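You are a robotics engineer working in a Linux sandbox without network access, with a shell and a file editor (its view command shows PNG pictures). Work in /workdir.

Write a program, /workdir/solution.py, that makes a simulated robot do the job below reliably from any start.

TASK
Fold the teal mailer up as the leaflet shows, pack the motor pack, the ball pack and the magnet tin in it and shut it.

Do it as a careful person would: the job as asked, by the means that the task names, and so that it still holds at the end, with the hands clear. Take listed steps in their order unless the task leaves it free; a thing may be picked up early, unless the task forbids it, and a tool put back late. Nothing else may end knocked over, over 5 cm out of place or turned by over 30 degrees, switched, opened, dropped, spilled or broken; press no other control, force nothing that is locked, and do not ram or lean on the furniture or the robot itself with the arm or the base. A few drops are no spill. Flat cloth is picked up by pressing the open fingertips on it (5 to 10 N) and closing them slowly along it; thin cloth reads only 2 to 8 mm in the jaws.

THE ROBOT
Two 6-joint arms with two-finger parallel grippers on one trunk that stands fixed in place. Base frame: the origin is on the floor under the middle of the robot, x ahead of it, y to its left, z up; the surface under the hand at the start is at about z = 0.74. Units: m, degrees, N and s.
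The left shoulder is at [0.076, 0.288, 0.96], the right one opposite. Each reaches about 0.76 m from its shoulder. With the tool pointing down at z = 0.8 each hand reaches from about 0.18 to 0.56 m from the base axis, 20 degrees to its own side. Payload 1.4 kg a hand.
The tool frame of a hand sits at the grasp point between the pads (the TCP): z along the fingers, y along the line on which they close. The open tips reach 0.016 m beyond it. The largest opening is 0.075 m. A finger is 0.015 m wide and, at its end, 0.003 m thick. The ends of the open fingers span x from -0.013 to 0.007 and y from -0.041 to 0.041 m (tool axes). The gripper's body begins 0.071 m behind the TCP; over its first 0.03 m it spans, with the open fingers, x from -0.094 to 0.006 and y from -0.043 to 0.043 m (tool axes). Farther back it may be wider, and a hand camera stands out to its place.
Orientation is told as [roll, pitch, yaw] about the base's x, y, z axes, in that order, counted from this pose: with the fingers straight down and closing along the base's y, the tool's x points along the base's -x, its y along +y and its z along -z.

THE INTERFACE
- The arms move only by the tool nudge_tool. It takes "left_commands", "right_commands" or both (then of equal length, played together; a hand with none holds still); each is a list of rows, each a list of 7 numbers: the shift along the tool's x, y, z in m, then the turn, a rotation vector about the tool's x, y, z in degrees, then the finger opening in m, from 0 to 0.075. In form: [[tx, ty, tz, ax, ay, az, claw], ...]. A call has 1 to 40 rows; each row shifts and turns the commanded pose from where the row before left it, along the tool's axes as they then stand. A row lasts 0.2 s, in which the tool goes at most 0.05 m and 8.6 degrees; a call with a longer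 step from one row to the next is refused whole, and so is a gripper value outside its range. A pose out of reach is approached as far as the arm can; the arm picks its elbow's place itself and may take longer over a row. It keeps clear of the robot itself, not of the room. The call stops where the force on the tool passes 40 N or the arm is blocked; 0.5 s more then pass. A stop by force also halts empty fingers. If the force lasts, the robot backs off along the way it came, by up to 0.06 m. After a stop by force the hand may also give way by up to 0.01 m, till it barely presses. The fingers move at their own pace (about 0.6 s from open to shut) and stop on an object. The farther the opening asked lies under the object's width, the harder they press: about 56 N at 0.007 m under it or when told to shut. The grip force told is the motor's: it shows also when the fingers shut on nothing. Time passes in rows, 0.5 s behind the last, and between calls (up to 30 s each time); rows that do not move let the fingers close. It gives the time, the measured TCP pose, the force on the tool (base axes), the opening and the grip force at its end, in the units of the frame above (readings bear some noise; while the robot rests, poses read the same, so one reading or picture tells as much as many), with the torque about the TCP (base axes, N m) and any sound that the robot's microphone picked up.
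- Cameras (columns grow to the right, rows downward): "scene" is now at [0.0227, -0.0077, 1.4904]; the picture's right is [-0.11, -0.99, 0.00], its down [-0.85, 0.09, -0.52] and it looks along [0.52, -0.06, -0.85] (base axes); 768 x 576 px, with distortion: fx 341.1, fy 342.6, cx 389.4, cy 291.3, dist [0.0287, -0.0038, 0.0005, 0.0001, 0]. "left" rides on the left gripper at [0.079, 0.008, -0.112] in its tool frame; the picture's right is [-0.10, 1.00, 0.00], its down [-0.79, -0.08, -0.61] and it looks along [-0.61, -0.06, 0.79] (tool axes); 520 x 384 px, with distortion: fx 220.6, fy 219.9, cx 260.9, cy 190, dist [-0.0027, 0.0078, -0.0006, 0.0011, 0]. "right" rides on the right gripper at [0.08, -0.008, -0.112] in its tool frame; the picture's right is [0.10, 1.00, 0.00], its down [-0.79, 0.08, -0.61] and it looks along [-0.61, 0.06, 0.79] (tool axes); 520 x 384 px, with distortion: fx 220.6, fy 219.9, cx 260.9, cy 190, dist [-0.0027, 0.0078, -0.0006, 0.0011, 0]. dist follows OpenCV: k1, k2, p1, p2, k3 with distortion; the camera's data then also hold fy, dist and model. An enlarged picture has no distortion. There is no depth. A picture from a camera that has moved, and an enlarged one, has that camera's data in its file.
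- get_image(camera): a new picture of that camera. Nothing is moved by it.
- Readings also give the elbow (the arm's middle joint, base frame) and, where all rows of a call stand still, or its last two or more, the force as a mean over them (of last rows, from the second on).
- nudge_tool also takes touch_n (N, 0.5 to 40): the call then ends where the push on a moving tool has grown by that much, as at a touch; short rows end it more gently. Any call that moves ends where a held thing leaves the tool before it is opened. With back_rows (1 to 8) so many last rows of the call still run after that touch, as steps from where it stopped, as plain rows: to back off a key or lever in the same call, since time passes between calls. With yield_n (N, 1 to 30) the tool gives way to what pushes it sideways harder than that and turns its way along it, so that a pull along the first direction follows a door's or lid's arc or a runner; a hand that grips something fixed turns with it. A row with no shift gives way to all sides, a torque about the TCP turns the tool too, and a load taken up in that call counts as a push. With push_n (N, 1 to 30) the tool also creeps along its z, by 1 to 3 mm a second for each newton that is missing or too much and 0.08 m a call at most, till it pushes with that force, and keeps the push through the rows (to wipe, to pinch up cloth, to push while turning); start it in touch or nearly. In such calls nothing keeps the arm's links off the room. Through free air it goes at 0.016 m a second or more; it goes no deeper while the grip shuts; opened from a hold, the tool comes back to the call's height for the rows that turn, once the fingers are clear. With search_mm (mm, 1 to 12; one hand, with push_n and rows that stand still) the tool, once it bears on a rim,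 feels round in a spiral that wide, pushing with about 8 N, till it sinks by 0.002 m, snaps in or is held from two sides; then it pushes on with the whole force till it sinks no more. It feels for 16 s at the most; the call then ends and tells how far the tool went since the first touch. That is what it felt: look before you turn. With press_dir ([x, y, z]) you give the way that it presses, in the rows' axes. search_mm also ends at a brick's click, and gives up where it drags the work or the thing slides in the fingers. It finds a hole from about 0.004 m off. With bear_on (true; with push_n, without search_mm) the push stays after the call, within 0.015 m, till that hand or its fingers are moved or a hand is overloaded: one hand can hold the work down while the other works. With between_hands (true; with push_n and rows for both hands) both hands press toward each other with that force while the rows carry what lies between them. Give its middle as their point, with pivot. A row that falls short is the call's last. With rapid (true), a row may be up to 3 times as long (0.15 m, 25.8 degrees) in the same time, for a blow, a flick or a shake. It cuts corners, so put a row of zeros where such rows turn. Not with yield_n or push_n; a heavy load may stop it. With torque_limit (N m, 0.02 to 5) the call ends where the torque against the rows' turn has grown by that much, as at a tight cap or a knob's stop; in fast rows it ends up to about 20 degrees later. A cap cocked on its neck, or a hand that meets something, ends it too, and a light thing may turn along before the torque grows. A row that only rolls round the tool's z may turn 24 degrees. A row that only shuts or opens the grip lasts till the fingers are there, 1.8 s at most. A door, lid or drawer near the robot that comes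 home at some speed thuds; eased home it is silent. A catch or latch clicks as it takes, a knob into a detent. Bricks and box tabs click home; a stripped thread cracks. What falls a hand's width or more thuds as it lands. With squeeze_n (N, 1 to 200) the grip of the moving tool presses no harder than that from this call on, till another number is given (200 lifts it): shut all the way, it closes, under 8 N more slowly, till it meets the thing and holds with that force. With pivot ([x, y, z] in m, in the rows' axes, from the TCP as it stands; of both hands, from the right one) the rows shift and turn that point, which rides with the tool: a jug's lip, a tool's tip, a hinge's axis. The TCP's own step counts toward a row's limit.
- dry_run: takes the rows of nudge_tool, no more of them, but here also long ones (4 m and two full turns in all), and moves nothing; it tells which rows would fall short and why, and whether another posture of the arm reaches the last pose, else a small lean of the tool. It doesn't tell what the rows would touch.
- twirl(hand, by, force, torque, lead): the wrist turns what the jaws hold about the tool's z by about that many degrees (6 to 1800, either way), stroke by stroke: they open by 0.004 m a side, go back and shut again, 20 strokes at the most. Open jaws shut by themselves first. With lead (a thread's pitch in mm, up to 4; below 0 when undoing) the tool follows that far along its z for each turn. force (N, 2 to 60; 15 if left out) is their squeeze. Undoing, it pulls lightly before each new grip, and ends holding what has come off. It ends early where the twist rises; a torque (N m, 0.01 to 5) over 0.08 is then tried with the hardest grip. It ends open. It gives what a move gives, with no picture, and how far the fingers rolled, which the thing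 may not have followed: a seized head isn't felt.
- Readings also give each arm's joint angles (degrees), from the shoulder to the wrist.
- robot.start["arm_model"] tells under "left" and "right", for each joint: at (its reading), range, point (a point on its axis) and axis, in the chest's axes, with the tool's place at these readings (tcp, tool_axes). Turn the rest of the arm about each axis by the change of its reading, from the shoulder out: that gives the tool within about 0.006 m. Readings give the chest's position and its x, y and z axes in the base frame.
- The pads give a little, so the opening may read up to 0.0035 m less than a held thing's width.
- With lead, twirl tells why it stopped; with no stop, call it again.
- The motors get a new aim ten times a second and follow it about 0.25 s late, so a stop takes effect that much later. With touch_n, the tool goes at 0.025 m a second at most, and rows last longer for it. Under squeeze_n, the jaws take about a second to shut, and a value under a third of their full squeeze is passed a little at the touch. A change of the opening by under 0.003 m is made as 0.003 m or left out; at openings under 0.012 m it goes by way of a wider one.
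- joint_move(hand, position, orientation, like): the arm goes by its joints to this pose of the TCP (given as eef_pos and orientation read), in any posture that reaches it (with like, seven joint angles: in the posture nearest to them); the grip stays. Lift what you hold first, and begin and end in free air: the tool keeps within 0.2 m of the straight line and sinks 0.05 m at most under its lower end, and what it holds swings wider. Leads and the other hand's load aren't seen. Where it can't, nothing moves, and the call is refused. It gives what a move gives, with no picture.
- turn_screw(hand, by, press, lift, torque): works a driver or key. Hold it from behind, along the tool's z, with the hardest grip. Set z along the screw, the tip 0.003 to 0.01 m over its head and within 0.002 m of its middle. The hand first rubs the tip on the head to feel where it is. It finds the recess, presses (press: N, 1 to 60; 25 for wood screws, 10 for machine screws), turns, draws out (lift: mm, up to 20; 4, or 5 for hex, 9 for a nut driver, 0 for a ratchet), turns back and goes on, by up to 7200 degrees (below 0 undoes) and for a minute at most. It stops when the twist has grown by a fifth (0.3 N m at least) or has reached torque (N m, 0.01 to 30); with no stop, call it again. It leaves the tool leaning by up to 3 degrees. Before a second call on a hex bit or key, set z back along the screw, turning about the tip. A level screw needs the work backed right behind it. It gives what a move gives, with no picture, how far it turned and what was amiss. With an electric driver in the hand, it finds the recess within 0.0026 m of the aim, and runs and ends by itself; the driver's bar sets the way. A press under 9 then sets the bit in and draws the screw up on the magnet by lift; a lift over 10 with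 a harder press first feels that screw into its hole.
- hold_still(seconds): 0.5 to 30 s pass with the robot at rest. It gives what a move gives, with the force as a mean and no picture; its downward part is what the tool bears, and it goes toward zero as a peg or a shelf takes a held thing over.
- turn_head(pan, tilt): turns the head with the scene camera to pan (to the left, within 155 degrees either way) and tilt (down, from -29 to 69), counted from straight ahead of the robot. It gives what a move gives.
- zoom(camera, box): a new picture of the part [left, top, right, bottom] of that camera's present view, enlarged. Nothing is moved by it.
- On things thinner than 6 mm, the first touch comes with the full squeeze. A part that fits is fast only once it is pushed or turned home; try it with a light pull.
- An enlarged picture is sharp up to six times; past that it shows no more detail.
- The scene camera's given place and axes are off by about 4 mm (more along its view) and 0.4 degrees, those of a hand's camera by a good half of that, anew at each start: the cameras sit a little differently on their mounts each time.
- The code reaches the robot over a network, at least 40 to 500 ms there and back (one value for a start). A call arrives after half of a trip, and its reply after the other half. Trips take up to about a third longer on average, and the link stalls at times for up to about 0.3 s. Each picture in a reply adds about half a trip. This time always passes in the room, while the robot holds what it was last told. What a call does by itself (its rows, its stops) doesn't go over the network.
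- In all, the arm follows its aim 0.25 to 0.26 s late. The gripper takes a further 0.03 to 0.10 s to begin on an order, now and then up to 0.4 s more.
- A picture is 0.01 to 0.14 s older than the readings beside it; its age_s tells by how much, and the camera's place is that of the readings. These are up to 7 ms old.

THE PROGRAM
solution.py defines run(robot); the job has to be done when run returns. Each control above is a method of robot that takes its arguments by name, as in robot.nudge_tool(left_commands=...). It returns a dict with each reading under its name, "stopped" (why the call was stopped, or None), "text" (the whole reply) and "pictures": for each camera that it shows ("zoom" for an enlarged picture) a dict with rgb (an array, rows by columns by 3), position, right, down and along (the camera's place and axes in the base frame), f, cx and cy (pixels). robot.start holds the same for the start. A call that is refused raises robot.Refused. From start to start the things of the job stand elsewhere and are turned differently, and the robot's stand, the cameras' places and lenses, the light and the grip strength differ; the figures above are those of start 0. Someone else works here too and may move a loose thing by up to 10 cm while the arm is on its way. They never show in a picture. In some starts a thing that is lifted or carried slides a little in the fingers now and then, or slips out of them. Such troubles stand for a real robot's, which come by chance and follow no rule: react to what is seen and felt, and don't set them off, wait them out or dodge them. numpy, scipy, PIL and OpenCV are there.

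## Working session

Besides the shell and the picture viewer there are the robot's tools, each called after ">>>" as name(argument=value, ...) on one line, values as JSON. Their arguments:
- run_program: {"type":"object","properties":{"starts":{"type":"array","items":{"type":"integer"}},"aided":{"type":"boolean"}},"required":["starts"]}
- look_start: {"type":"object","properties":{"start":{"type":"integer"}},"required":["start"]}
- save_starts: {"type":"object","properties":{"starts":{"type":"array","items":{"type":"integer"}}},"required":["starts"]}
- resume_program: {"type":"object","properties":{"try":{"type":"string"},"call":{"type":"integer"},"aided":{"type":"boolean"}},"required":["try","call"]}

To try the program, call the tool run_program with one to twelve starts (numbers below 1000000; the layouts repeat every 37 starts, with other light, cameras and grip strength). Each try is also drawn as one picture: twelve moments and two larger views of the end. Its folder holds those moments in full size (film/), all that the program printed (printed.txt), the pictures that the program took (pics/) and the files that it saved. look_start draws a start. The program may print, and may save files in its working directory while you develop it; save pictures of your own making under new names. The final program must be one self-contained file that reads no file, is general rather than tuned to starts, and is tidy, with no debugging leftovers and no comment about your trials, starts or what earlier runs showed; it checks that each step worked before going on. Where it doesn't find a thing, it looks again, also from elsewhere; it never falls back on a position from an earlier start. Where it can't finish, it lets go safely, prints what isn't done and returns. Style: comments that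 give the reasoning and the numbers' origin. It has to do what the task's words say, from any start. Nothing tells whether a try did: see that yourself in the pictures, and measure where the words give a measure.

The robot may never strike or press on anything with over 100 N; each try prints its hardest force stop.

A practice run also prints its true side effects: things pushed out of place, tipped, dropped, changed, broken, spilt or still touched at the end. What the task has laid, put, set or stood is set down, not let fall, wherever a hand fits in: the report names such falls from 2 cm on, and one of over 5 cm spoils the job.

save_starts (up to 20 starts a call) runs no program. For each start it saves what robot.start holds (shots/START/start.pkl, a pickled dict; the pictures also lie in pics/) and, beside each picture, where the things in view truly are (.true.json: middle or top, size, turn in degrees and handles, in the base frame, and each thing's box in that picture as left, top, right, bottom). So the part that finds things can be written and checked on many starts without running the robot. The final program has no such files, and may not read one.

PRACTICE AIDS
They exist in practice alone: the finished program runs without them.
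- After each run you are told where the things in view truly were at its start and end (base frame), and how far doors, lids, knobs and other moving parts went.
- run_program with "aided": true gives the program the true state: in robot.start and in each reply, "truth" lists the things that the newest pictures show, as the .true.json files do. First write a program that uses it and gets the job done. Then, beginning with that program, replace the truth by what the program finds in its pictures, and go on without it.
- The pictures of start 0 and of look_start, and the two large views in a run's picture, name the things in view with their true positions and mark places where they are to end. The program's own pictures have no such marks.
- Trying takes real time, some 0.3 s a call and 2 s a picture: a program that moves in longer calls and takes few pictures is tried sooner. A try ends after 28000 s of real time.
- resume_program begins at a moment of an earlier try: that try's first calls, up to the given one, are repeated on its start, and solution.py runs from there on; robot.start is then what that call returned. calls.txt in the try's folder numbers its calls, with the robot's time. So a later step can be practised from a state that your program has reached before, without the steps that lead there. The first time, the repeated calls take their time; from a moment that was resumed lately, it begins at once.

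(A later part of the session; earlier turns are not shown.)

```bash
cd /workdir; cat src/h_fold.py
```

```text
UPRIGHT = 85.   # a wall, ear or wing must rest at this angle at least, or the next flap jams on it


class Folder(Bench):
    """The folds. A crease that is held at an angle creeps, in about ten seconds, to a rest at 0.6 of that angle:
    what is to rest at 90 degrees has to be held at 150."""
    skim = -1.   # height at which a fingertip is aimed to skim the table; raised if it jams, lowered if it misses the card

    def flat_place(self):
        """Where the blank is to lie: its tuck clear of what stands behind, its front edge clear of the table's."""
        x = min(368., self.far_limit - 278 - 8)
        if -8 < x - 117 - self.table_edge < 14:
            x = self.table_edge + 117 - 8 if self.table_edge > 230 else self.table_edge + 117 + 14
        return on_table(x, 0, 0)

    def drag(self):
        """Slides the flat blank to its place under two fingertips that press on its side flaps or on its ears."""
        start, end = table_pose(self.box), table_pose(self.flat_place())
        count = int(max(np.linalg.norm((end - start)[:2]) / 12, abs(end - start)[2] / 3)) + 2
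        boxes = [on_table(*pose) for pose in np.linspace(start, end, count)]
        axes = {hand: Way(frame(stance(22, 345, 330))).seen_from(BENCH, hand == 'left').T[:3, :3] for hand in HANDS}

        def ease(hand, path):
            ends = [path[0] + 50 * EZ, path[0], path[-1]]
            return min(15, *(self.rig.comfort(hand, at(axes[hand], p)) for p in ends), *(p[0] - max(self.table_edge, 230) for p in ends))

        spots = {hand: max(([place(box, (SIDE[hand] * x, y, CARD)) for box in boxes] for x, y in ((135, 0), (120, -85), (120, 85))),
                           key=lambda path: ease(hand, path)) for hand in HANDS}
        self.rig.move({hand: pressing(at(axes[hand], spots[hand][0], CORNER), 10) for hand in HANDS})
        aims = {hand: self.rig.where(hand)[:3, 3] + spots[hand][-1] - spots[hand][0] for hand in HANDS}
        self.rig.move({hand: [Way(at(axes[hand], b, CORNER), force=-10 * EZ + 4 * unit(b - a + 1e-9))
                              for a, b in zip(spots[hand], spots[hand][1:])] for hand in HANDS})
        for _ in range(2):   # the soft wrists trail; the tips stick to the card and so tell what is missing
            lags = {hand: (aims[hand] - self.rig.where(hand)[:3, 3]) * [1, 1, 0] for hand in HANDS}
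            if 2 < max(map(np.linalg.norm, lags.values())) < 30:
                self.rig.move({hand: [self.rig.goal[hand].shifted(lags[hand], pace=5)] for hand in HANDS})
        self.rig.move({hand: lifting(at(axes[hand], spots[hand][-1], CORNER), 10) for hand in HANDS})
        self.park()
        self.find_flat()

    def raise_bottom(self):
        """No finger gets under the flat card. So the back wall is held down, and all that lies before it is raised
        by its front edge, as a long lever; this creases the back wall and brings the front one within reach."""
        self.press_on('left', ON_BACK, 0)
        before = self.box
        self.look()
        if max(apart(before, self.box)) > 6:
            raise Trouble('the mailer has been moved')
        overhangs = place(self.box, front_edge({}))[0] < self.table_edge - 4
        if not overhangs and front_edge(self.folds)[2] < 9:
            self.catch_edge()
        else:
            self.lift_edge(13 if overhangs else min(13, front_edge(self.folds)[2] - 2))

    def catch_edge(self):
        """A fingertip pushes on the cut edge with 10 N, just off the table, and lifts it a little by friction."""
        R, corner = turn(EX * 3) @ stance(38, 0, 0), (6, -thickness(0), 0)

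        def lifted(a, push=10.):   # the crease resists with 2.3 N at the edge
            along, across = cosd(a) * EY - sind(a) * EZ, sind(a) * EY + cosd(a) * EZ
            return Way(at(R, front_edge({'bottom': a}) + self.skim * EZ, corner), force=push * along + 2.3 * min(a / 6, 1) * across)

        try:
            self.go({'right': [lifted(0, 0).shifted((0, -4, z), pace) for z, pace in ((100, 35), (40, 35), (6, 20), (0, 2))]
                     + [lifted(0, push) for push in np.linspace(0, 10, 8)]})
        except Trouble:
            self.skim += 1.2
            raise
        self.go({'right': [lifted(a) for a in (.15, .3, .45, .6, .8, 1, 1.5, 2, 3, 4, 6, 8, 10, 12, 14, 16, 18, 20, 22, 24, 26, 28)]})
        self.rig.rest(7)
        down = [Way(lifted(a).T, force=push * EY) for a, push in ((24, 6), (20, 2), (16, 0))]
        self.go({'right': down + [down[-1].shifted(-15 * EY), down[-1].shifted((90, -15, 60))]})
        self.look({'bottom': (0, 30)})
        if self.folds['bottom'] < 3:
            self.skim -= .7

    def lift_edge(self, overlap):
        """The side of a finger, reaching so far below the edge, carries it up and over to 93 degrees."""
        first = np.degrees(np.arcsin(front_edge(self.folds)[2] / 171))

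        def on_edge(a, push=0.):
            low = np.clip(1 - a / 25, 0, 1)   # down there the forearm has to keep off the trunk
            R, depth = turn(EX * (6 - 5 * low)) @ stance(35 + 8 * low, 0, 0), overlap / cosd(35 + 8 * low)
            return Way(at(R, front_edge({'bottom': a}), (6, -thickness(depth), -depth)), force=push * EY + .8 * cosd(a) * (push > 0) * EZ)

        start = on_edge(first).shifted(-9 * EY)
        self.go({'right': [start.shifted(100 * EZ), start.shifted(25 * EZ), start.shifted(0 * EZ, 10), Way(on_edge(first).T, force=5 * EY, pace=4)]})
        angles = np.r_[np.arange(first, first + 12, 2), np.arange(first + 12, 91, 5), 93]
        self.go({'right': [on_edge(a, np.interp(a, [15, 60, 90], [5, 2.6, 2.2])) for a in angles]})
        self.rig.rest(13)
        self.go({'right': [on_edge(a) for a in np.arange(85, 44, -5)] + [on_edge(45).shifted(by) for by in ((0, -20, 0), (60, -20, 50))]})
        self.idle('right')
        self.folds['bottom'] = 50.
        self.look({'bottom': (0, 80)})

    def fold_front(self):
        """Pinches the raised front wall and sets the bottom down again, against which the wall is then folded."""
        self.let_go()
        self.look()
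        raised, grip = self.folds['bottom'], pinch((45, -82), 132)
        near = np.clip(place(self.box, (0, 278, 0))[0] + 25 - self.far_limit, 0, 8)   # the tuck must not catch behind

        def holding(bottom, front, force=0., back=0., gap=0.):
            return Way(frame(p=-back * EY) @ panel_frames({'bottom': bottom, 'front': front})['front'] @ grip, gap, -force * EZ, pace=15)

        first = self.folds['front']
        self.go({'right': [withdrawn(holding(raised, first, gap=30), 70), holding(raised, first, gap=30), holding(raised, first)]})
        if not 1 < self.rig.opening('right') < 6:
            raise Trouble('the front wall is not between the fingers')
        self.folds.update(bottom=0., back=raised - 3, front=75.)
        self.go({'right': [holding(raised, first, back=near)]
                 + [holding(bottom, front, 4 * min(front / 20, 1), near) for bottom, front in through([(raised, first), (0, 90)], 13)]
                 + [holding(0, front, 7, back) for front, back in through([(90, near), (128, 0)], 8)]})
        self.rig.rest(12)
        self.go({'right': [holding(0, front, 2) for front in np.linspace(128, 78, 8)]})
        self.rig.jaws('right', 30)
        self.go({'right': [withdrawn(holding(0, 78, gap=30), 80)]})
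        self.idle('right')
        self.look({'back': (0, 80), 'front': (0, 100)})

    def overbend(self, wall):
        """From 128 degrees on a wall's ears bear on the side flaps; pressed hard, they swing out and let it go on."""
        self.go({'right': [wall_way(wall, a, 54, np.interp(a, [128, 135, 140, 150], [280, 480, 630, 800]), drag=.7) for a in range(130, 151, 2)]})
        self.rig.rest(12)

    def stand_back(self):
        """Pushes the back wall over by the tuck, slides down the lid to the wall itself, and presses that."""
        self.press_on('left', ON_FLAP, 20)
        first = self.folds['back']

        def by_tuck(a, torque):
            up = np.clip((a - 50) / 40, 0, 1)   # while the tuck lies low, the finger's side takes its edge
            return wall_way('back', a, 224 - 22 * up, torque, 22 * (1 - up))

        start = by_tuck(first, 0).shifted(12 * EY)
        self.go({'right': [Way(frame(start.T[:3, :3], (200, start.T[1, 3] - 40, start.T[2, 3] + 45))), start.shifted(35 * EZ), start]
                 + [by_tuck(a, min(280, 10 * (a - first))) for a in np.linspace(first, 122, 15)]})
        self.rig.rest(4)
        self.go({'right': [wall_way('back', a, r, 260, drag=.6) for a, r in through([(122, 202), (128, 54)], 15)]})
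        self.overbend('back')
        self.go({'right': [wall_way('back', a, r, np.interp(a, [122, 140, 146], [0, 150, 400])) for a, r in through([(146, 54), (122, 200)], 12)]
                 + [wall_way('back', a, 200, 0) for a in np.linspace(115, 80, 6)]
                 + [wall_way('back', 80, 200, 0).shifted(by) for by in ((30, 0, 50), (180, -60, 50))]})
        self.idle('right')
        self.folds.update({'back': 92., 'left back ear': -27., 'right back ear': -27.})
        self.look({'back': (50, 105), 'left back ear': (-45, 10), 'right back ear': (-45, 10)})

    def stand_front(self):
        self.press_on('left', ON_FLAP, 20)
        first = self.folds['front']
        start = wall_way('front', first - 10, 54, 0)
        self.go({'right': [start.shifted(60 * EZ), start] + [wall_way('front', a, 54, 4.6 * (a - first), drag=np.interp(a, [80, 110], [0, .7]))
                                                             for a in np.linspace(first, 126, 12)]})
        self.overbend('front')
        self.go({'right': [wall_way('front', a, 54, 3 * max(a - 90, 0)) for a in np.linspace(146, 78, 14)]
                 + [wall_way('front', 78, 54, 0).shifted(60 * EZ)]})
        self.idle('right')
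        self.folds.update({'front': 89., 'left front ear': -15., 'right front ear': -15.})
        self.look({'front': (60, 105), 'left front ear': (-45, 10), 'right front ear': (-45, 10)})

    def swing(self, hand, flap, stances, point, force, first, last, seconds, drag=0.):
        """Pushes an ear or a wing round to the angle last, holds it there, and lets it spring back."""
        folds = self.folds_for(hand)

        def way(a, push, clear=0.):
            return pushing(folds, 'right ' + flap, a, keyed(stances, a), point, push, clear, drag * (a > 100))

        start, back = way(first, 0, 11), .5 * last - 5
        self.go({hand: [withdrawn(start, 70), start]
                 + [way(a, force * np.interp(a - first, [0, 12, 146], [.2, 1, .85])) for a in np.linspace(first, last, int((last - first) / 8))]})
        self.rig.rest(seconds)
        self.go({hand: [way(a, push) for a, push in through([(last, .75 * force), (back, 0)], 7)] + [withdrawn(way(back, 0), 90)]})
        self.folds[f'{hand} {flap}'] = .62 * last
        self.look({f'{hand} {flap}': (-40, 110)})

    def fold_ear(self, hand, wall):
        self.hold_front(OTHER[hand])
        first = self.folds[f'{hand} {wall} ear']
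        if wall == 'front':
            self.swing(hand, 'front ear', EAR_STANCES['front'], (131, -80), 2.5, first - 15 * (first > 40), 146, 9)
        elif first < 40:
            self.swing(hand, 'back ear', EAR_STANCES['behind'], (131, 80), 2.6, first, 105, 5)
        else:   # nothing holds the back wall, and it would set back under the push: that is kept low and turned downward
            self.swing(hand, 'back ear', EAR_STANCES['back'], (131, 68), 2.5, first - 15, 145, 9, .4)

    def get_under(self, hand):
        """The holder tips the box so that a finger gets under the flat side flap."""
        other = OTHER[hand]
        held = panel_frames(self.folds)['front'] @ FRONT_GRIP
        held[:2, 3] = self.own(other, self.rig.where(other))[:2, 3]
        pivot = 100. if other in self.latched else 229.
        tipped = hinge(EY, pivot * EX, np.degrees(38 / (229 + pivot))) @ held   # lifts the flap's end by 38 mm
        R = keyed(SIDE_STANCES, 0)
        self.go({other: [Way(held), Way(tipped, pace=5)], hand: [Way(frame(R, (250, -6, 90)))]})
        self.go({hand: [Way(frame(R, (245, -6, 8))), Way(frame(R, (213, -6, 4)), pace=12)]})
        self.go({other: [Way(held, pace=5)] + ramp(held, 0, 0 * EZ, -12 * EZ)})

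    def straighten_back(self):
        """Folding the ears sets the back wall back. Under 83 degrees their ends rise into the side flaps' way, and past
        91 the wings come into it. So the wall is held a little past upright, from where it creeps to about 88."""
        self.let_go()
        self.idle('left')
        self.press_on('right', ON_FLAP, 20)
        self.look()
        first = self.folds['back']
        last = np.interp(first, [75, 86], [102, 93])
        clear = wall_way('back', first - 5, 200, 0)
        around = [clear.shifted(by) for by in ((180, -60, 50), (30, 0, 50))]
        self.go({'left': [*around, clear] + [wall_way('back', a, 200, 7 * (a - first)) for a in np.linspace(first, last, 6)]})
        self.rig.rest(10)
        self.go({'left': [wall_way('back', 90, 200, 0), clear] + around[::-1]})
        self.idle('left')
        self.look()

    def roll_side(self, hand):
        """A finger rolls the side flap over the ears, till the open jaws stand astride it."""
        now = [self.folds[f'{hand} {name}'] for name in SIDE_CREASES]
        if sum(now) < 30:
            self.get_under(hand)
            ways = [side_way(rolled(a)) for a in np.r_[np.arange(22, 91, 8.5), np.arange(100, 181, 10), np.arange(187, 230, 7)]]
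        elif sum(now) < 220:   # it has sprung back from an earlier try, and its end hangs over the ears
            ways = [outer_way(a) for a in np.linspace(now[0] - 12, 88, 9)] + [side_way(rolled(a)) for a in np.arange(201, 230, 7)]
            ways.insert(0, withdrawn(ways[0], 80))
        else:
            ways = [withdrawn(astride(56, 40), 70), astride(56, 40)]
        self.tabs.setdefault(hand, 0)
        self.go({hand: ways})

    def fold_side(self, hand):
        """The jaws squeeze the double wall and push its two tabs down into their slots, where they click."""
        self.hold_front(OTHER[hand])
        clicks = self.rig.clicks
        self.roll_side(hand)
        self.go({hand: [astride(*key) for key in ((37, 30), (33, 22), (30, 18), (26, 18))]})
        for depth in (10, 7):
            self.go({hand: [Way(astride(10, 18).T, 0, pace=2)]})
            if self.rig.opening(hand) < 14:   # three layers of card; more means that the flap has jammed
                self.go({hand: [Way(astride(10, 18).T, 0)] * 5}, squeeze_n=10)   # a light grip lets the inner wall slide down
                self.go({hand: [Way(astride(10, depth).T, 0, -10 * EZ, pace=2)]}, squeeze_n=10)
            self.go({hand: [Way(astride(10, 16).T, max(26, self.rig.opening(hand) + 12))]}, squeeze_n=200)
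            if self.rig.clicks - clicks >= 2:
                break
        self.rig.move({hand: [withdrawn(self.rig.goal[hand], 80)]})
        self.idle(hand)
        self.folds.update({f'{hand} outer': 90., f'{hand} top': 80., f'{hand} inner': 99., f'{hand} front ear': 90., f'{hand} back ear': 90.})
        self.look({hand + ' outer': (0, 100)})
        if self.folds[hand + ' outer'] < 80:
            self.tabs[hand] = 0
            self.folds.update({f'{hand} top': 42., f'{hand} inner': 62.})
            self.look({hand + ' outer': (0, 100)})
            return
        # Only the tabs can keep the wall shut; so if it stays shut twice, they are home even though no click was heard.
        self.tabs[hand] += max(self.rig.clicks - clicks, 1)
        if self.tabs[hand] >= 2:
            self.latched.add(hand)
            self.folds.update({f'{hand} outer': 90., f'{hand} top': 80., f'{hand} inner': 99.})

    def fold_wing(self, hand):
        self.hold_front(OTHER[hand])
        first = self.folds[hand + ' wing']
        self.swing(hand, 'wing', [(0, 40, -32, 0)], (126, 176), 4, first - 10 * (first > 20), 149, 9)
        self.idle(hand)

    def crease_tuck(self):
        """Softens the tuck's crease in a pinch, so that one fingertip can bend it later."""
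        self.hold_front('right')
        back, lid, first = (self.folds[name] for name in ('back', 'lid', 'tuck'))

        def holding(give, tuck, gap=0., push=0.):
            T = panel_frames({'back': back, 'lid': lid - give, 'tuck': tuck})['tuck'] @ pinch((40, 246), 230, -1)
            return Way(T, gap, push * EY, pace=8)

        self.go({'left': [withdrawn(holding(0, first, 30), 70), holding(0, first, 30), holding(0, first)]})
        if not 1 < self.rig.opening('left') < 6:
            raise Trouble('the tuck is not between the fingers')
        self.go({'left': [holding(a / 9, a, 0, min(a / 15, 1) * (3 + a / 45)) for a in np.linspace(first, 84, 14)]})
        self.rig.rest(8)
        self.go({'left': [holding(0, 50)]})
        self.rig.jaws('left', 30)
        self.go({'left': [withdrawn(holding(0, 50, 30), 70)]})
        self.idle('left')
        self.folds['tuck'] = 48.
        self.look({'tuck': (0, 80)})

    def shut(self):
        """The jaws keep the tuck bent well under the lid while they roll the lid down, till the tuck's edge is behind
        the front wall. Then the front finger lets go and the rear one presses the lid home."""
        self.let_go()
        self.look()
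        bent, first = 113., self.folds['tuck']
        gap, lean = corner_grip(bent)
        start = corner_way(0, first, 56, -3)
        keys = [(0, first, -3, 0), (7, 75, -9, 2.6), (6, 95, lean + 10, 4.2), (0, bent, lean + 10, 5.5)]
        self.go({'right': [start.shifted((40, 0, 30)), start.shifted(8 * EZ), start]
                 + [corner_way(lid, tuck, 56, tilt, push) for lid, tuck, tilt, push in through(keys, 15)]})
        self.go({'right': [corner_way(10, bent, gap, lean + 10, 5, 3)]})
        self.rig.rest(3)
        self.go({'right': [corner_way(lid, bent, gap, lean + lid, 4, 3.5) for lid in np.linspace(13, 64, 20)]})
        self.go({'right': [corner_way(lid, bent, gap + 3, tilt, 0, 3, True) for lid, tilt in through([(64, lean + 64), (68, 15), (76, 5)], 10)]})
        self.press_lid(76)

    def press_lid(self, first):
        self.go({'right': [corner_way(lid, 90, 56, 0, 0, push, True) for lid, push in through([(first, 3), (88, 4), (91, 7)], 10)]})
        self.rig.rest(10)
        last = corner_way(90, 90, 56, 0, about_lid=True)
        self.go({'right': [last, last.shifted(8 * EZ, 3), last.shifted(70 * EZ)]})
        self.idle('right')
        self.rig.rest(5)
        self.folds.update(lid=90., tuck=88.)
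        self.look({'lid': (20, 95)})
```

```bash
cd /workdir; cat src/j_job.py src/z_run.py src/g_bench.py; W=200 dev/lg 077_start19
```

```text
SHUT = 86.   # the lid's crease alone springs back to about 55 degrees; only the tuck in its place keeps it past this


class Job(Packer):
    unsure = False   # whether the last step went wrong

    def next_step(self):
        """What the state of the work calls for: its name, how often it may be tried, a method and its arguments."""
        folds = self.folds
        if self.table_edge is None:
            return 'calibrate', 4, self.begin
        if self.unsure:
            return 'take stock', 14, self.recover
        if folds['back'] < 20:
            if folds['bottom'] < 3 and not self.presser:
                if self.in_the_way():
                    return 'clear the table', 8, self.move_aside, self.in_the_way()[0]
                shift, turned = apart(self.box, self.flat_place())
                if shift > 7 or turned > 2:
                    return 'lay the mailer straight', 6, self.drag
            if folds['bottom'] < 35:
                return 'raise the bottom', 8, self.raise_bottom
            return 'fold the front wall', 3, self.fold_front
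        for wall, method in (('back', self.stand_back), ('front', self.stand_front)):
            if folds[wall] < UPRIGHT and max(folds[f'{hand} {wall} ear'] for hand in HANDS) < 20:
                return f'stand the {wall} wall up', 3, method
        shift, turned = apart(self.box, STAND)
        if (shift > 25 or turned > 8) and folds['lid'] < 20 and not self.holder:
            return 'set the mailer in place', 6, self.hold_front, 'left' if self.box[1, 3] > -30 else 'right'
        for hand in ('right', 'left'):
            for wall in ('back', 'front'):
                if hand not in self.latched and folds[f'{hand} {wall} ear'] < UPRIGHT:
                    return f'fold the {hand} {wall} ear in', 5, self.fold_ear, hand, wall
        if folds['back'] < UPRIGHT + 1 and not self.latched:
            return 'straighten the back wall', 4, self.straighten_back
        for hand in HANDS:
            if hand not in self.latched:
                return f'fold the {hand} side', 4, self.fold_side, hand
        if folds['lid'] < 20:
            if self.holder and len(self.packed) < len(THINGS):
                return 'find the things', 6, self.survey
            for thing in THINGS:
                if thing not in self.packed:
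                    return f'pack the {thing.name}', 6, self.pack, thing
        for hand in ('right', 'left'):
            if folds[hand + ' wing'] < UPRIGHT:
                return f'fold the {hand} wing in', 3, self.fold_wing, hand
        if folds['tuck'] < 20:
            return 'crease the tuck', 3, self.crease_tuck
        if folds['lid'] < SHUT:
            return 'shut the lid', 3, self.shut
        return None

    def begin(self):
        self.calibrate()
        self.find_things()
        self.unsure = False

    def survey(self):
        self.let_go()
        self.park()
        self.look()
        self.find_things()

    def recover(self):
        """After a step that went wrong nothing is taken for granted."""
        self.clear_hands()
        if self.folds['back'] < 20 and self.folds['bottom'] < 3:
            self.find_flat()
        self.look_anew()
        if self.folds['lid'] < 20:
            self.find_things()
        self.unsure = False

    def undone(self):
        """What of the task is not done."""
        return (['fold the mailer up'] * (len(self.latched) < 2) + [f'pack the {thing.name}' for thing in THINGS if thing not in self.packed]
                + ['shut the lid'] * bool(self.folds['lid'] < SHUT))

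    def work(self):
        tries = Counter()
        while (step := self.next_step()) is not None:
            name, limit, method, *arguments = step
            tries[name] += 1
            if tries[name] > limit:
                raise Trouble(f'could not {name}')
            try:
                method(*arguments)
            except (Trouble, self.rig.robot.Refused) as trouble:
                print(f'Trying to {name}: {trouble}')
                self.unsure = True


def run(robot):
    job = Job(robot)
    try:
        job.work()
        print('The mailer is folded, packed and shut.')
    except Trouble as trouble:
        print(f'Gave up: {trouble}. Not done: {", ".join(job.undone())}.')
        try:
            job.clear_hands()
        except (Trouble, robot.Refused) as trouble:
            print(f'The hands are not parked: {trouble}')


OTHER = {'left': 'right', 'right': 'left'}
STAND = on_table(385, 0, 0)                         # where both arms reach all round the standing box
IDLE = frame(stance(25, 0, 300), (270, -10, 190))   # beside the box, where the hand hides none of it
FRONT_GRIP = pinch((34, -82), 136)                  # halfway up the front wall, the wrist clear of the tuck
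ON_BACK = at(leaning(39, 19, -4), (-5, 90, CARD), CORNER)
ON_FLAP = at(stance(35, 0, 0), (192, 30, CARD), CORNER)


class Bench:
    """What is known of the mailer, how that is kept up to date, and the holds on it."""

    def __init__(self, robot):
        self.rig = Rig(robot)
        self.eyes = Eyes(self.rig)
        self.box = BENCH
        self.folds = {name: 0. for name in PANELS}
        self.tabs = {}         # for each side flap that has been rolled over its ears: how many tabs have clicked
        self.latched = set()   # sides whose tabs are home
        self.presser = None    # the hand that presses the blank on the table
        self.holder = None     # the hand that pinches the front wall
        self.table_edge = self.far_limit = None

    def go(self, plans, base=None, **options):
        """Moves the hands along ways in the box's frame."""
        base = self.box if base is None else base
        self.rig.move({hand: [way.seen_from(base, hand == 'left') for way in ways] for hand, ways in plans.items()}, **options)

    def own(self, hand, T):
        """A frame on the table as that hand's ways have it: in the box's frame, mirrored for the left one."""
        T = inv(self.box) @ T
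        return mirrored(T) if hand == 'left' else T

    def folds_for(self, hand):
        """The folds as that hand's ways have them: its own side is called right."""
        return {**self.folds, **{name.replace(hand, 'right'): angle for name, angle in self.folds.items() if hand in name}}

    def aside(self, hands, T, base):
        self.go({hand: [Way(T)] for hand in hands}, base)
        for hand in self.rig.adrift.intersection(hands):
            self.rig.jump(hand, self.rig.goal[hand].T)

    def idle(self, hand):
        self.aside([hand], IDLE, self.box)

    def park(self):
        self.aside(HANDS, PARKED, BENCH)

    def card_points(self):
        frames = self.box @ np.array(list(panel_frames(self.folds).values()))
        return np.einsum('nij,nj->ni', frames[OWNER, :3, :3], RIM[:, 0]) + frames[OWNER, :3, 3]

    def find_flat(self):
        """Finds the flat blank wherever it lies, and adds the view to the calibration."""
        self.box, score = find_card(self.eyes.whole('scene'), {}, (400, 0), range(-180, 180, 3))
        self.eyes.blanks.append(table_pose(self.box))
        if score < .6 or not self.eyes.note(self.eyes.close_up(self.card_points()), (20, 14, 8, 5, 3, 2, 2)):
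            self.eyes.blanks.pop()
            raise Trouble('the flat mailer is not to be seen')
        self.eyes.adjust()
        self.box = on_table(*self.eyes.blanks[-1])

    def calibrate(self):
        """The arms stand degrees off their readings, so both hand cameras look at the blank from many postures."""
        for hand in HANDS:
            self.rig.jump(hand, Way(PARKED).seen_from(BENCH, hand == 'left').T)
        self.eyes.forget()
        self.find_flat()
        for angles, point in SURVEY:
            self.go({hand: [Way(frame(stance(*angles), point), 75)] for hand in HANDS}, base=BENCH)
            self.rig.rest()
            for hand in HANDS:
                self.eyes.note(self.eyes.whole(hand), (30, 30, 20, 20, 12, 8, 5, 3, 2, 2))
        self.park()
        fitting = Counter(view.camera for (view, *_), size in zip(self.eyes.sightings, self.eyes.adjust()) if size < 9)
        before = on_table(*self.eyes.blanks[-1])
        self.find_flat()
        if max(apart(before, self.box)) > 1.5:
            raise Trouble('the mailer has been moved meanwhile')
        if min(fitting[hand] for hand in HANDS) < 4:
            raise Trouble('a hand camera has seen too little of the mailer')
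        self.table_edge, self.far_limit = table_limits(self.eyes.whole('scene'), self.box)

    def loose(self):
        """The creases that can still move."""
        flat = self.folds['back'] < 20
        return [name for name in PANELS if name != ('back' if flat else 'bottom')
                and ('wing' in name or name.split()[0] not in (self.tabs if 'ear' in name else self.latched))]

    def fitted(self, edges, box, unsure):
        """The best fit near a guess; unsure gives the ranges of the creases that may be anywhere."""
        spreads = {name: 1. if name.endswith(('top', 'inner')) else 4. for name in self.loose()}
        fits = []
        for reaches in ((16, 12, 8, 5), ())[:1 + bool(unsure)]:   # either the place or the angles are settled first
            pose, folds = edges.fit(box, self.folds, spreads, reaches)
            for name, (low, high) in unsure.items():
                folds[name] = edges.scan(pose, folds, name, low, high)
            pose, folds = edges.fit(pose, folds, spreads, (8, 6, 4, 2, 2))
            found, due = edges.support(pose, folds)
            fits.append((found - .5 * max(due, 100), pose, folds))
        return max(fits, key=lambda fit: fit[0])

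    def look(self, unsure={}):
        """Measures the box's place and its folds; the hands may hide part of it."""
        if self.folds['back'] > 60 and not self.latched:   # any push may have set the free back wall back
            unsure = {'back': (60, 105), **unsure}
        edges = Edges(self.eyes.close_up(self.card_points()))
        score, box, folds = self.fitted(edges, self.box, unsure)
        if score < 0:
            raise Trouble('the mailer is not as it was expected')
        self.box, self.folds = box, folds
        return edges

    def look_anew(self):
        """With the hands parked: finds the box wherever it is, with any crease at any angle."""
        view = self.eyes.whole('scene')
        for _ in range(2):   # the silhouette of what stands up changes with the place
            x, y, yaw = table_pose(self.box)
            self.box, _ = find_card(view, self.folds, (x, y), np.arange(yaw - 45, yaw + 46, 3))
        self.look({name: (-40 if 'ear' in name else -6, 112) for name in self.loose()})

    def press_on(self, hand, T, gap):
        """That hand's fingertips hold the blank down, with as much force as the arm gives steadily."""
        if self.presser != hand:
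            self.let_go()
            self.presser = hand
            self.go({hand: pressing(T, 10, gap)})
            T = frame(p=-self.rig.FLEX * self.rig.felt(hand)[2] * EZ) @ self.own(hand, self.rig.where(hand))
            self.go({hand: ramp(T, gap, -12 * EZ, -19 * EZ)})

    def hold_front(self, hand):
        """That hand pinches the front wall, takes the box to its stand, and presses it on the table."""
        if self.holder != hand:
            self.let_go()
            self.look()
            T = panel_frames(self.folds)['front'] @ FRONT_GRIP
            self.holder = hand
            self.go({hand: [withdrawn(Way(T, 24), 85), Way(T, 24, pace=20), Way(T, 0)]})
            if not 1 < self.rig.opening(hand) < 6:
                raise Trouble('the front wall is not between the fingers')
            self.box = STAND
            self.go({hand: [Way(frame(p=.5 * EZ) @ T, pace=8)]})
            self.folds['front'] = 90.
            T = panel_frames(self.folds)['front'] @ FRONT_GRIP
            self.go({hand: [Way(T)] + ramp(T, 0, 0 * EZ, -12 * EZ)})
            self.look()

    def let_go(self):
        """Ends whatever hold there is, and takes that hand aside."""
        if self.presser:
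            goal = self.rig.goal[self.presser]
            self.rig.move({self.presser: lifting(goal.T, -goal.force[2], goal.gap)})
            self.idle(self.presser)
        if self.holder:
            self.rig.move({self.holder: [Way(self.rig.where(self.holder))]})
            self.rig.jaws(self.holder, 24)
            self.rig.move({self.holder: [withdrawn(self.rig.goal[self.holder], 85)]})
            self.idle(self.holder)
        self.presser = self.holder = None

    def back_out(self, hand):
        """Opens the jaws if they grip, draws the hand back along its fingers and takes it to its own side."""
        squeezing = self.rig.reply[hand + '_grasp_force'] > 1 and self.rig.opening(hand) > 1
        gap = min(self.rig.opening(hand) + 18 * squeezing, 75)
        self.rig.adopt(hand, self.rig.goal[hand].gap)
        self.rig.jaws(hand, gap)
        T = self.own(hand, self.rig.goal[hand].T)
        if T[0, 3] < 260 or T[2, 3] < 120:
            for by in (80, 50, 25) if T[2, 3] < 170 else (30, 0):
                out = withdrawn(Way(T, gap), by)
                if self.rig.comfort(hand, out.seen_from(self.box, hand == 'left').T) > 0:
                    break
            x, y, z = out.T[:3, 3]
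            self.go({hand: [out]})
            if x < 240:
                self.go({hand: [Way(frame(IDLE[:3, :3], (240, np.clip(y, -60, 60), np.clip(z, 130, 210))), gap)]})
        self.go({hand: [Way(PARKED, gap)]}, base=BENCH)

    def clear_hands(self):
        """Backs both hands out of whatever they were at, the one that holds the card last, and parks them."""
        waiting = sorted(HANDS, key=lambda hand: hand in (self.presser, self.holder))
        self.presser = self.holder = None
        for _ in range(6):   # one hand may be in the other's way
            hand = waiting.pop(0)
            try:
                self.back_out(hand)
            except Trouble:
                waiting.append(hand)
            if not waiting:
                break
        for hand in HANDS:
            self.rig.jump(hand, Way(PARKED).seen_from(BENCH, hand == 'left').T)
  PEEK before B 81.6 LID ? LW ? LBE 87.9 LO 0.3 LT -0.6 LI 0.6 g0.0 F37 clicks 0
let_go:1118 #167 | r [35 -55 29] e[-1. 1.5 2.5] f[-3 0 -5] g2.2
let_go:1119 #168 | r [36 -56 27] e[0. -0.3 1.1] f[-2 1 -3] g24.3
let_go:1120 #169 | r [99 -57 85] e[1.3 -0.4 -0.8] f[0 1 1] g24.3
let_go:1121 #170 | r [270 -11 189] e[0.5 -1.5 -1.4] f[1 0 2]
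straighten_back:1359 #171 | l [269 -11 192] e[-0.8 -0.6 1.7] f[-1 0 -3]
press_on:1090 #172 | r [190 28 4] e[3.1 -1.8 -2.4] f[-1 0 -10] g20.0
press_on:1092 #173 | r [192 26 1] e[1.7 -1.9 -3.5] f[0 0 -17] g20.0
  ~413/468 #174 box [385.5 -0.1 0.2] true-est [-2.5 7.1 0.8] tilt 0 F 89 B 81 LFE 90 LBE 88 RFE 89 RBE 86
straighten_back:1366 #175 | l [15 30 201] e[-0.3 1.7 1.5] f[0 -1 -1]
straighten_back:1368 #177 | l [198 75 240] e[2.6 1.8 2. ] f[-2 1 -3]
straighten_back:1369 #178 | l [271 -10 191] e[1. -0.1 1.5] f[-1 0 -3]
  ~394/443 #179 box [385.4 -0. 0.2] true-est [-2.4 7. 0.8] tilt 0 F 89 B 92 LFE 90 LBE 89 RFE 89 RBE 86
  PEEK after B 92.5 LID 1.4 LW 0.1 LBE ? LO ? LT ? LI 0.5 g0.0 F37 clicks 0
let_go:1115 #182 | r [190 26 55] e[-1.1 -2. 0. ] f[1 0 0] g20.0
let_go:1116 #183 | r [270 -11 188] e[-0.3 -0.6 -2. ] f[2 0 4]
  ~404/459 #184 box [385.2 0.1 0.2] true-est [-2.2 6.9 0.8] tilt 0 F 89 B 92 LID 3 LFE 90 LBE 89 RFE 89 RBE 86
hold_front:1101 #185 | r [34 -57 30] e[-0. -2.2 0.1] f[-1 0 -1] g2.2
hold_front:1105 #186 | r [34 -56 30] e[0.1 -1.8 0.3] f[-2 0 -2] g2.2
hold_front:1108 #187 | r [36 -56 27] e[2.3 -2.4 -2.5] f[-2 0 -13] g2.2
  ~304/358 #188 box [384.1 0.4 0.1] true-est [-3.1 6.6 0.9] tilt 0 F 89 B 92 LFE 90 LBE 89 RFE 89 RBE 86
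get_under:1351 #189 | r [42 -57 43] e[2. -1.9 -2.5] f[1 0 2] g2.2 | l [250 -6 92] e[0.1 -0.2 1.9] f[-3 1 -2]
get_under:1352 #190 | l [215 -6 4] e[2.1 -0.2 -0.4] f[-3 1 -2]
get_under:1353 #191 | r [40 -58 27] e[3.7 -2.6 -2.6] f[-4 0 -16] g2.2
roll_side:1384 #192 | l [78 -6 40] e[-3. 0.3 3.2] f[0 4 -11] g38.1
fold_side:1391 #193 | l [82 -2 23] e[-4.9 3.6 4.6] f[0 3 -9] g24.8
fold_side:1393 #194 | l [90 -2 22] e[-4.6 4.1 4.5] f[1 3 -8] g8.4
fold_side:1395 #195 | l [90 -2 22] e[-4.8 3.9 4.4] f[1 3 -8] g8.9
   !! 196 heard: click, click
fold_side:1396 #196 | l [90 -3 13] e[-4.4 3. 3.1] f[1 3 -19] g9.2
fold_side:1397 #197 | l [95 -7 17] e[0.2 -0.7 1.2] f[0 2 -6] g26.2
fold_side:1400 #198 | l [95 -51 85] e[0.5 -1.3 1.5] f[0 4 -7] g26.2
fold_side:1401 #199 | l [270 -10 191] e[0.2 -0.3 0.5] f[-1 0 -1]
  ~258/306 #200 box [385.4 -5.6 -1.8] true-est [-2.4 6.6 0.8] tilt 0 F 88 B 90 LO 90 LT 80 LI 99 RFE 89 RBE 86
  PEEK side B 90.1 LID -0.5 LW ? LBE ? LO ? LT 81.0 LI 98.3 g0.0 F36 clicks 2
PRINT DONE
END #202 real 65 s
```

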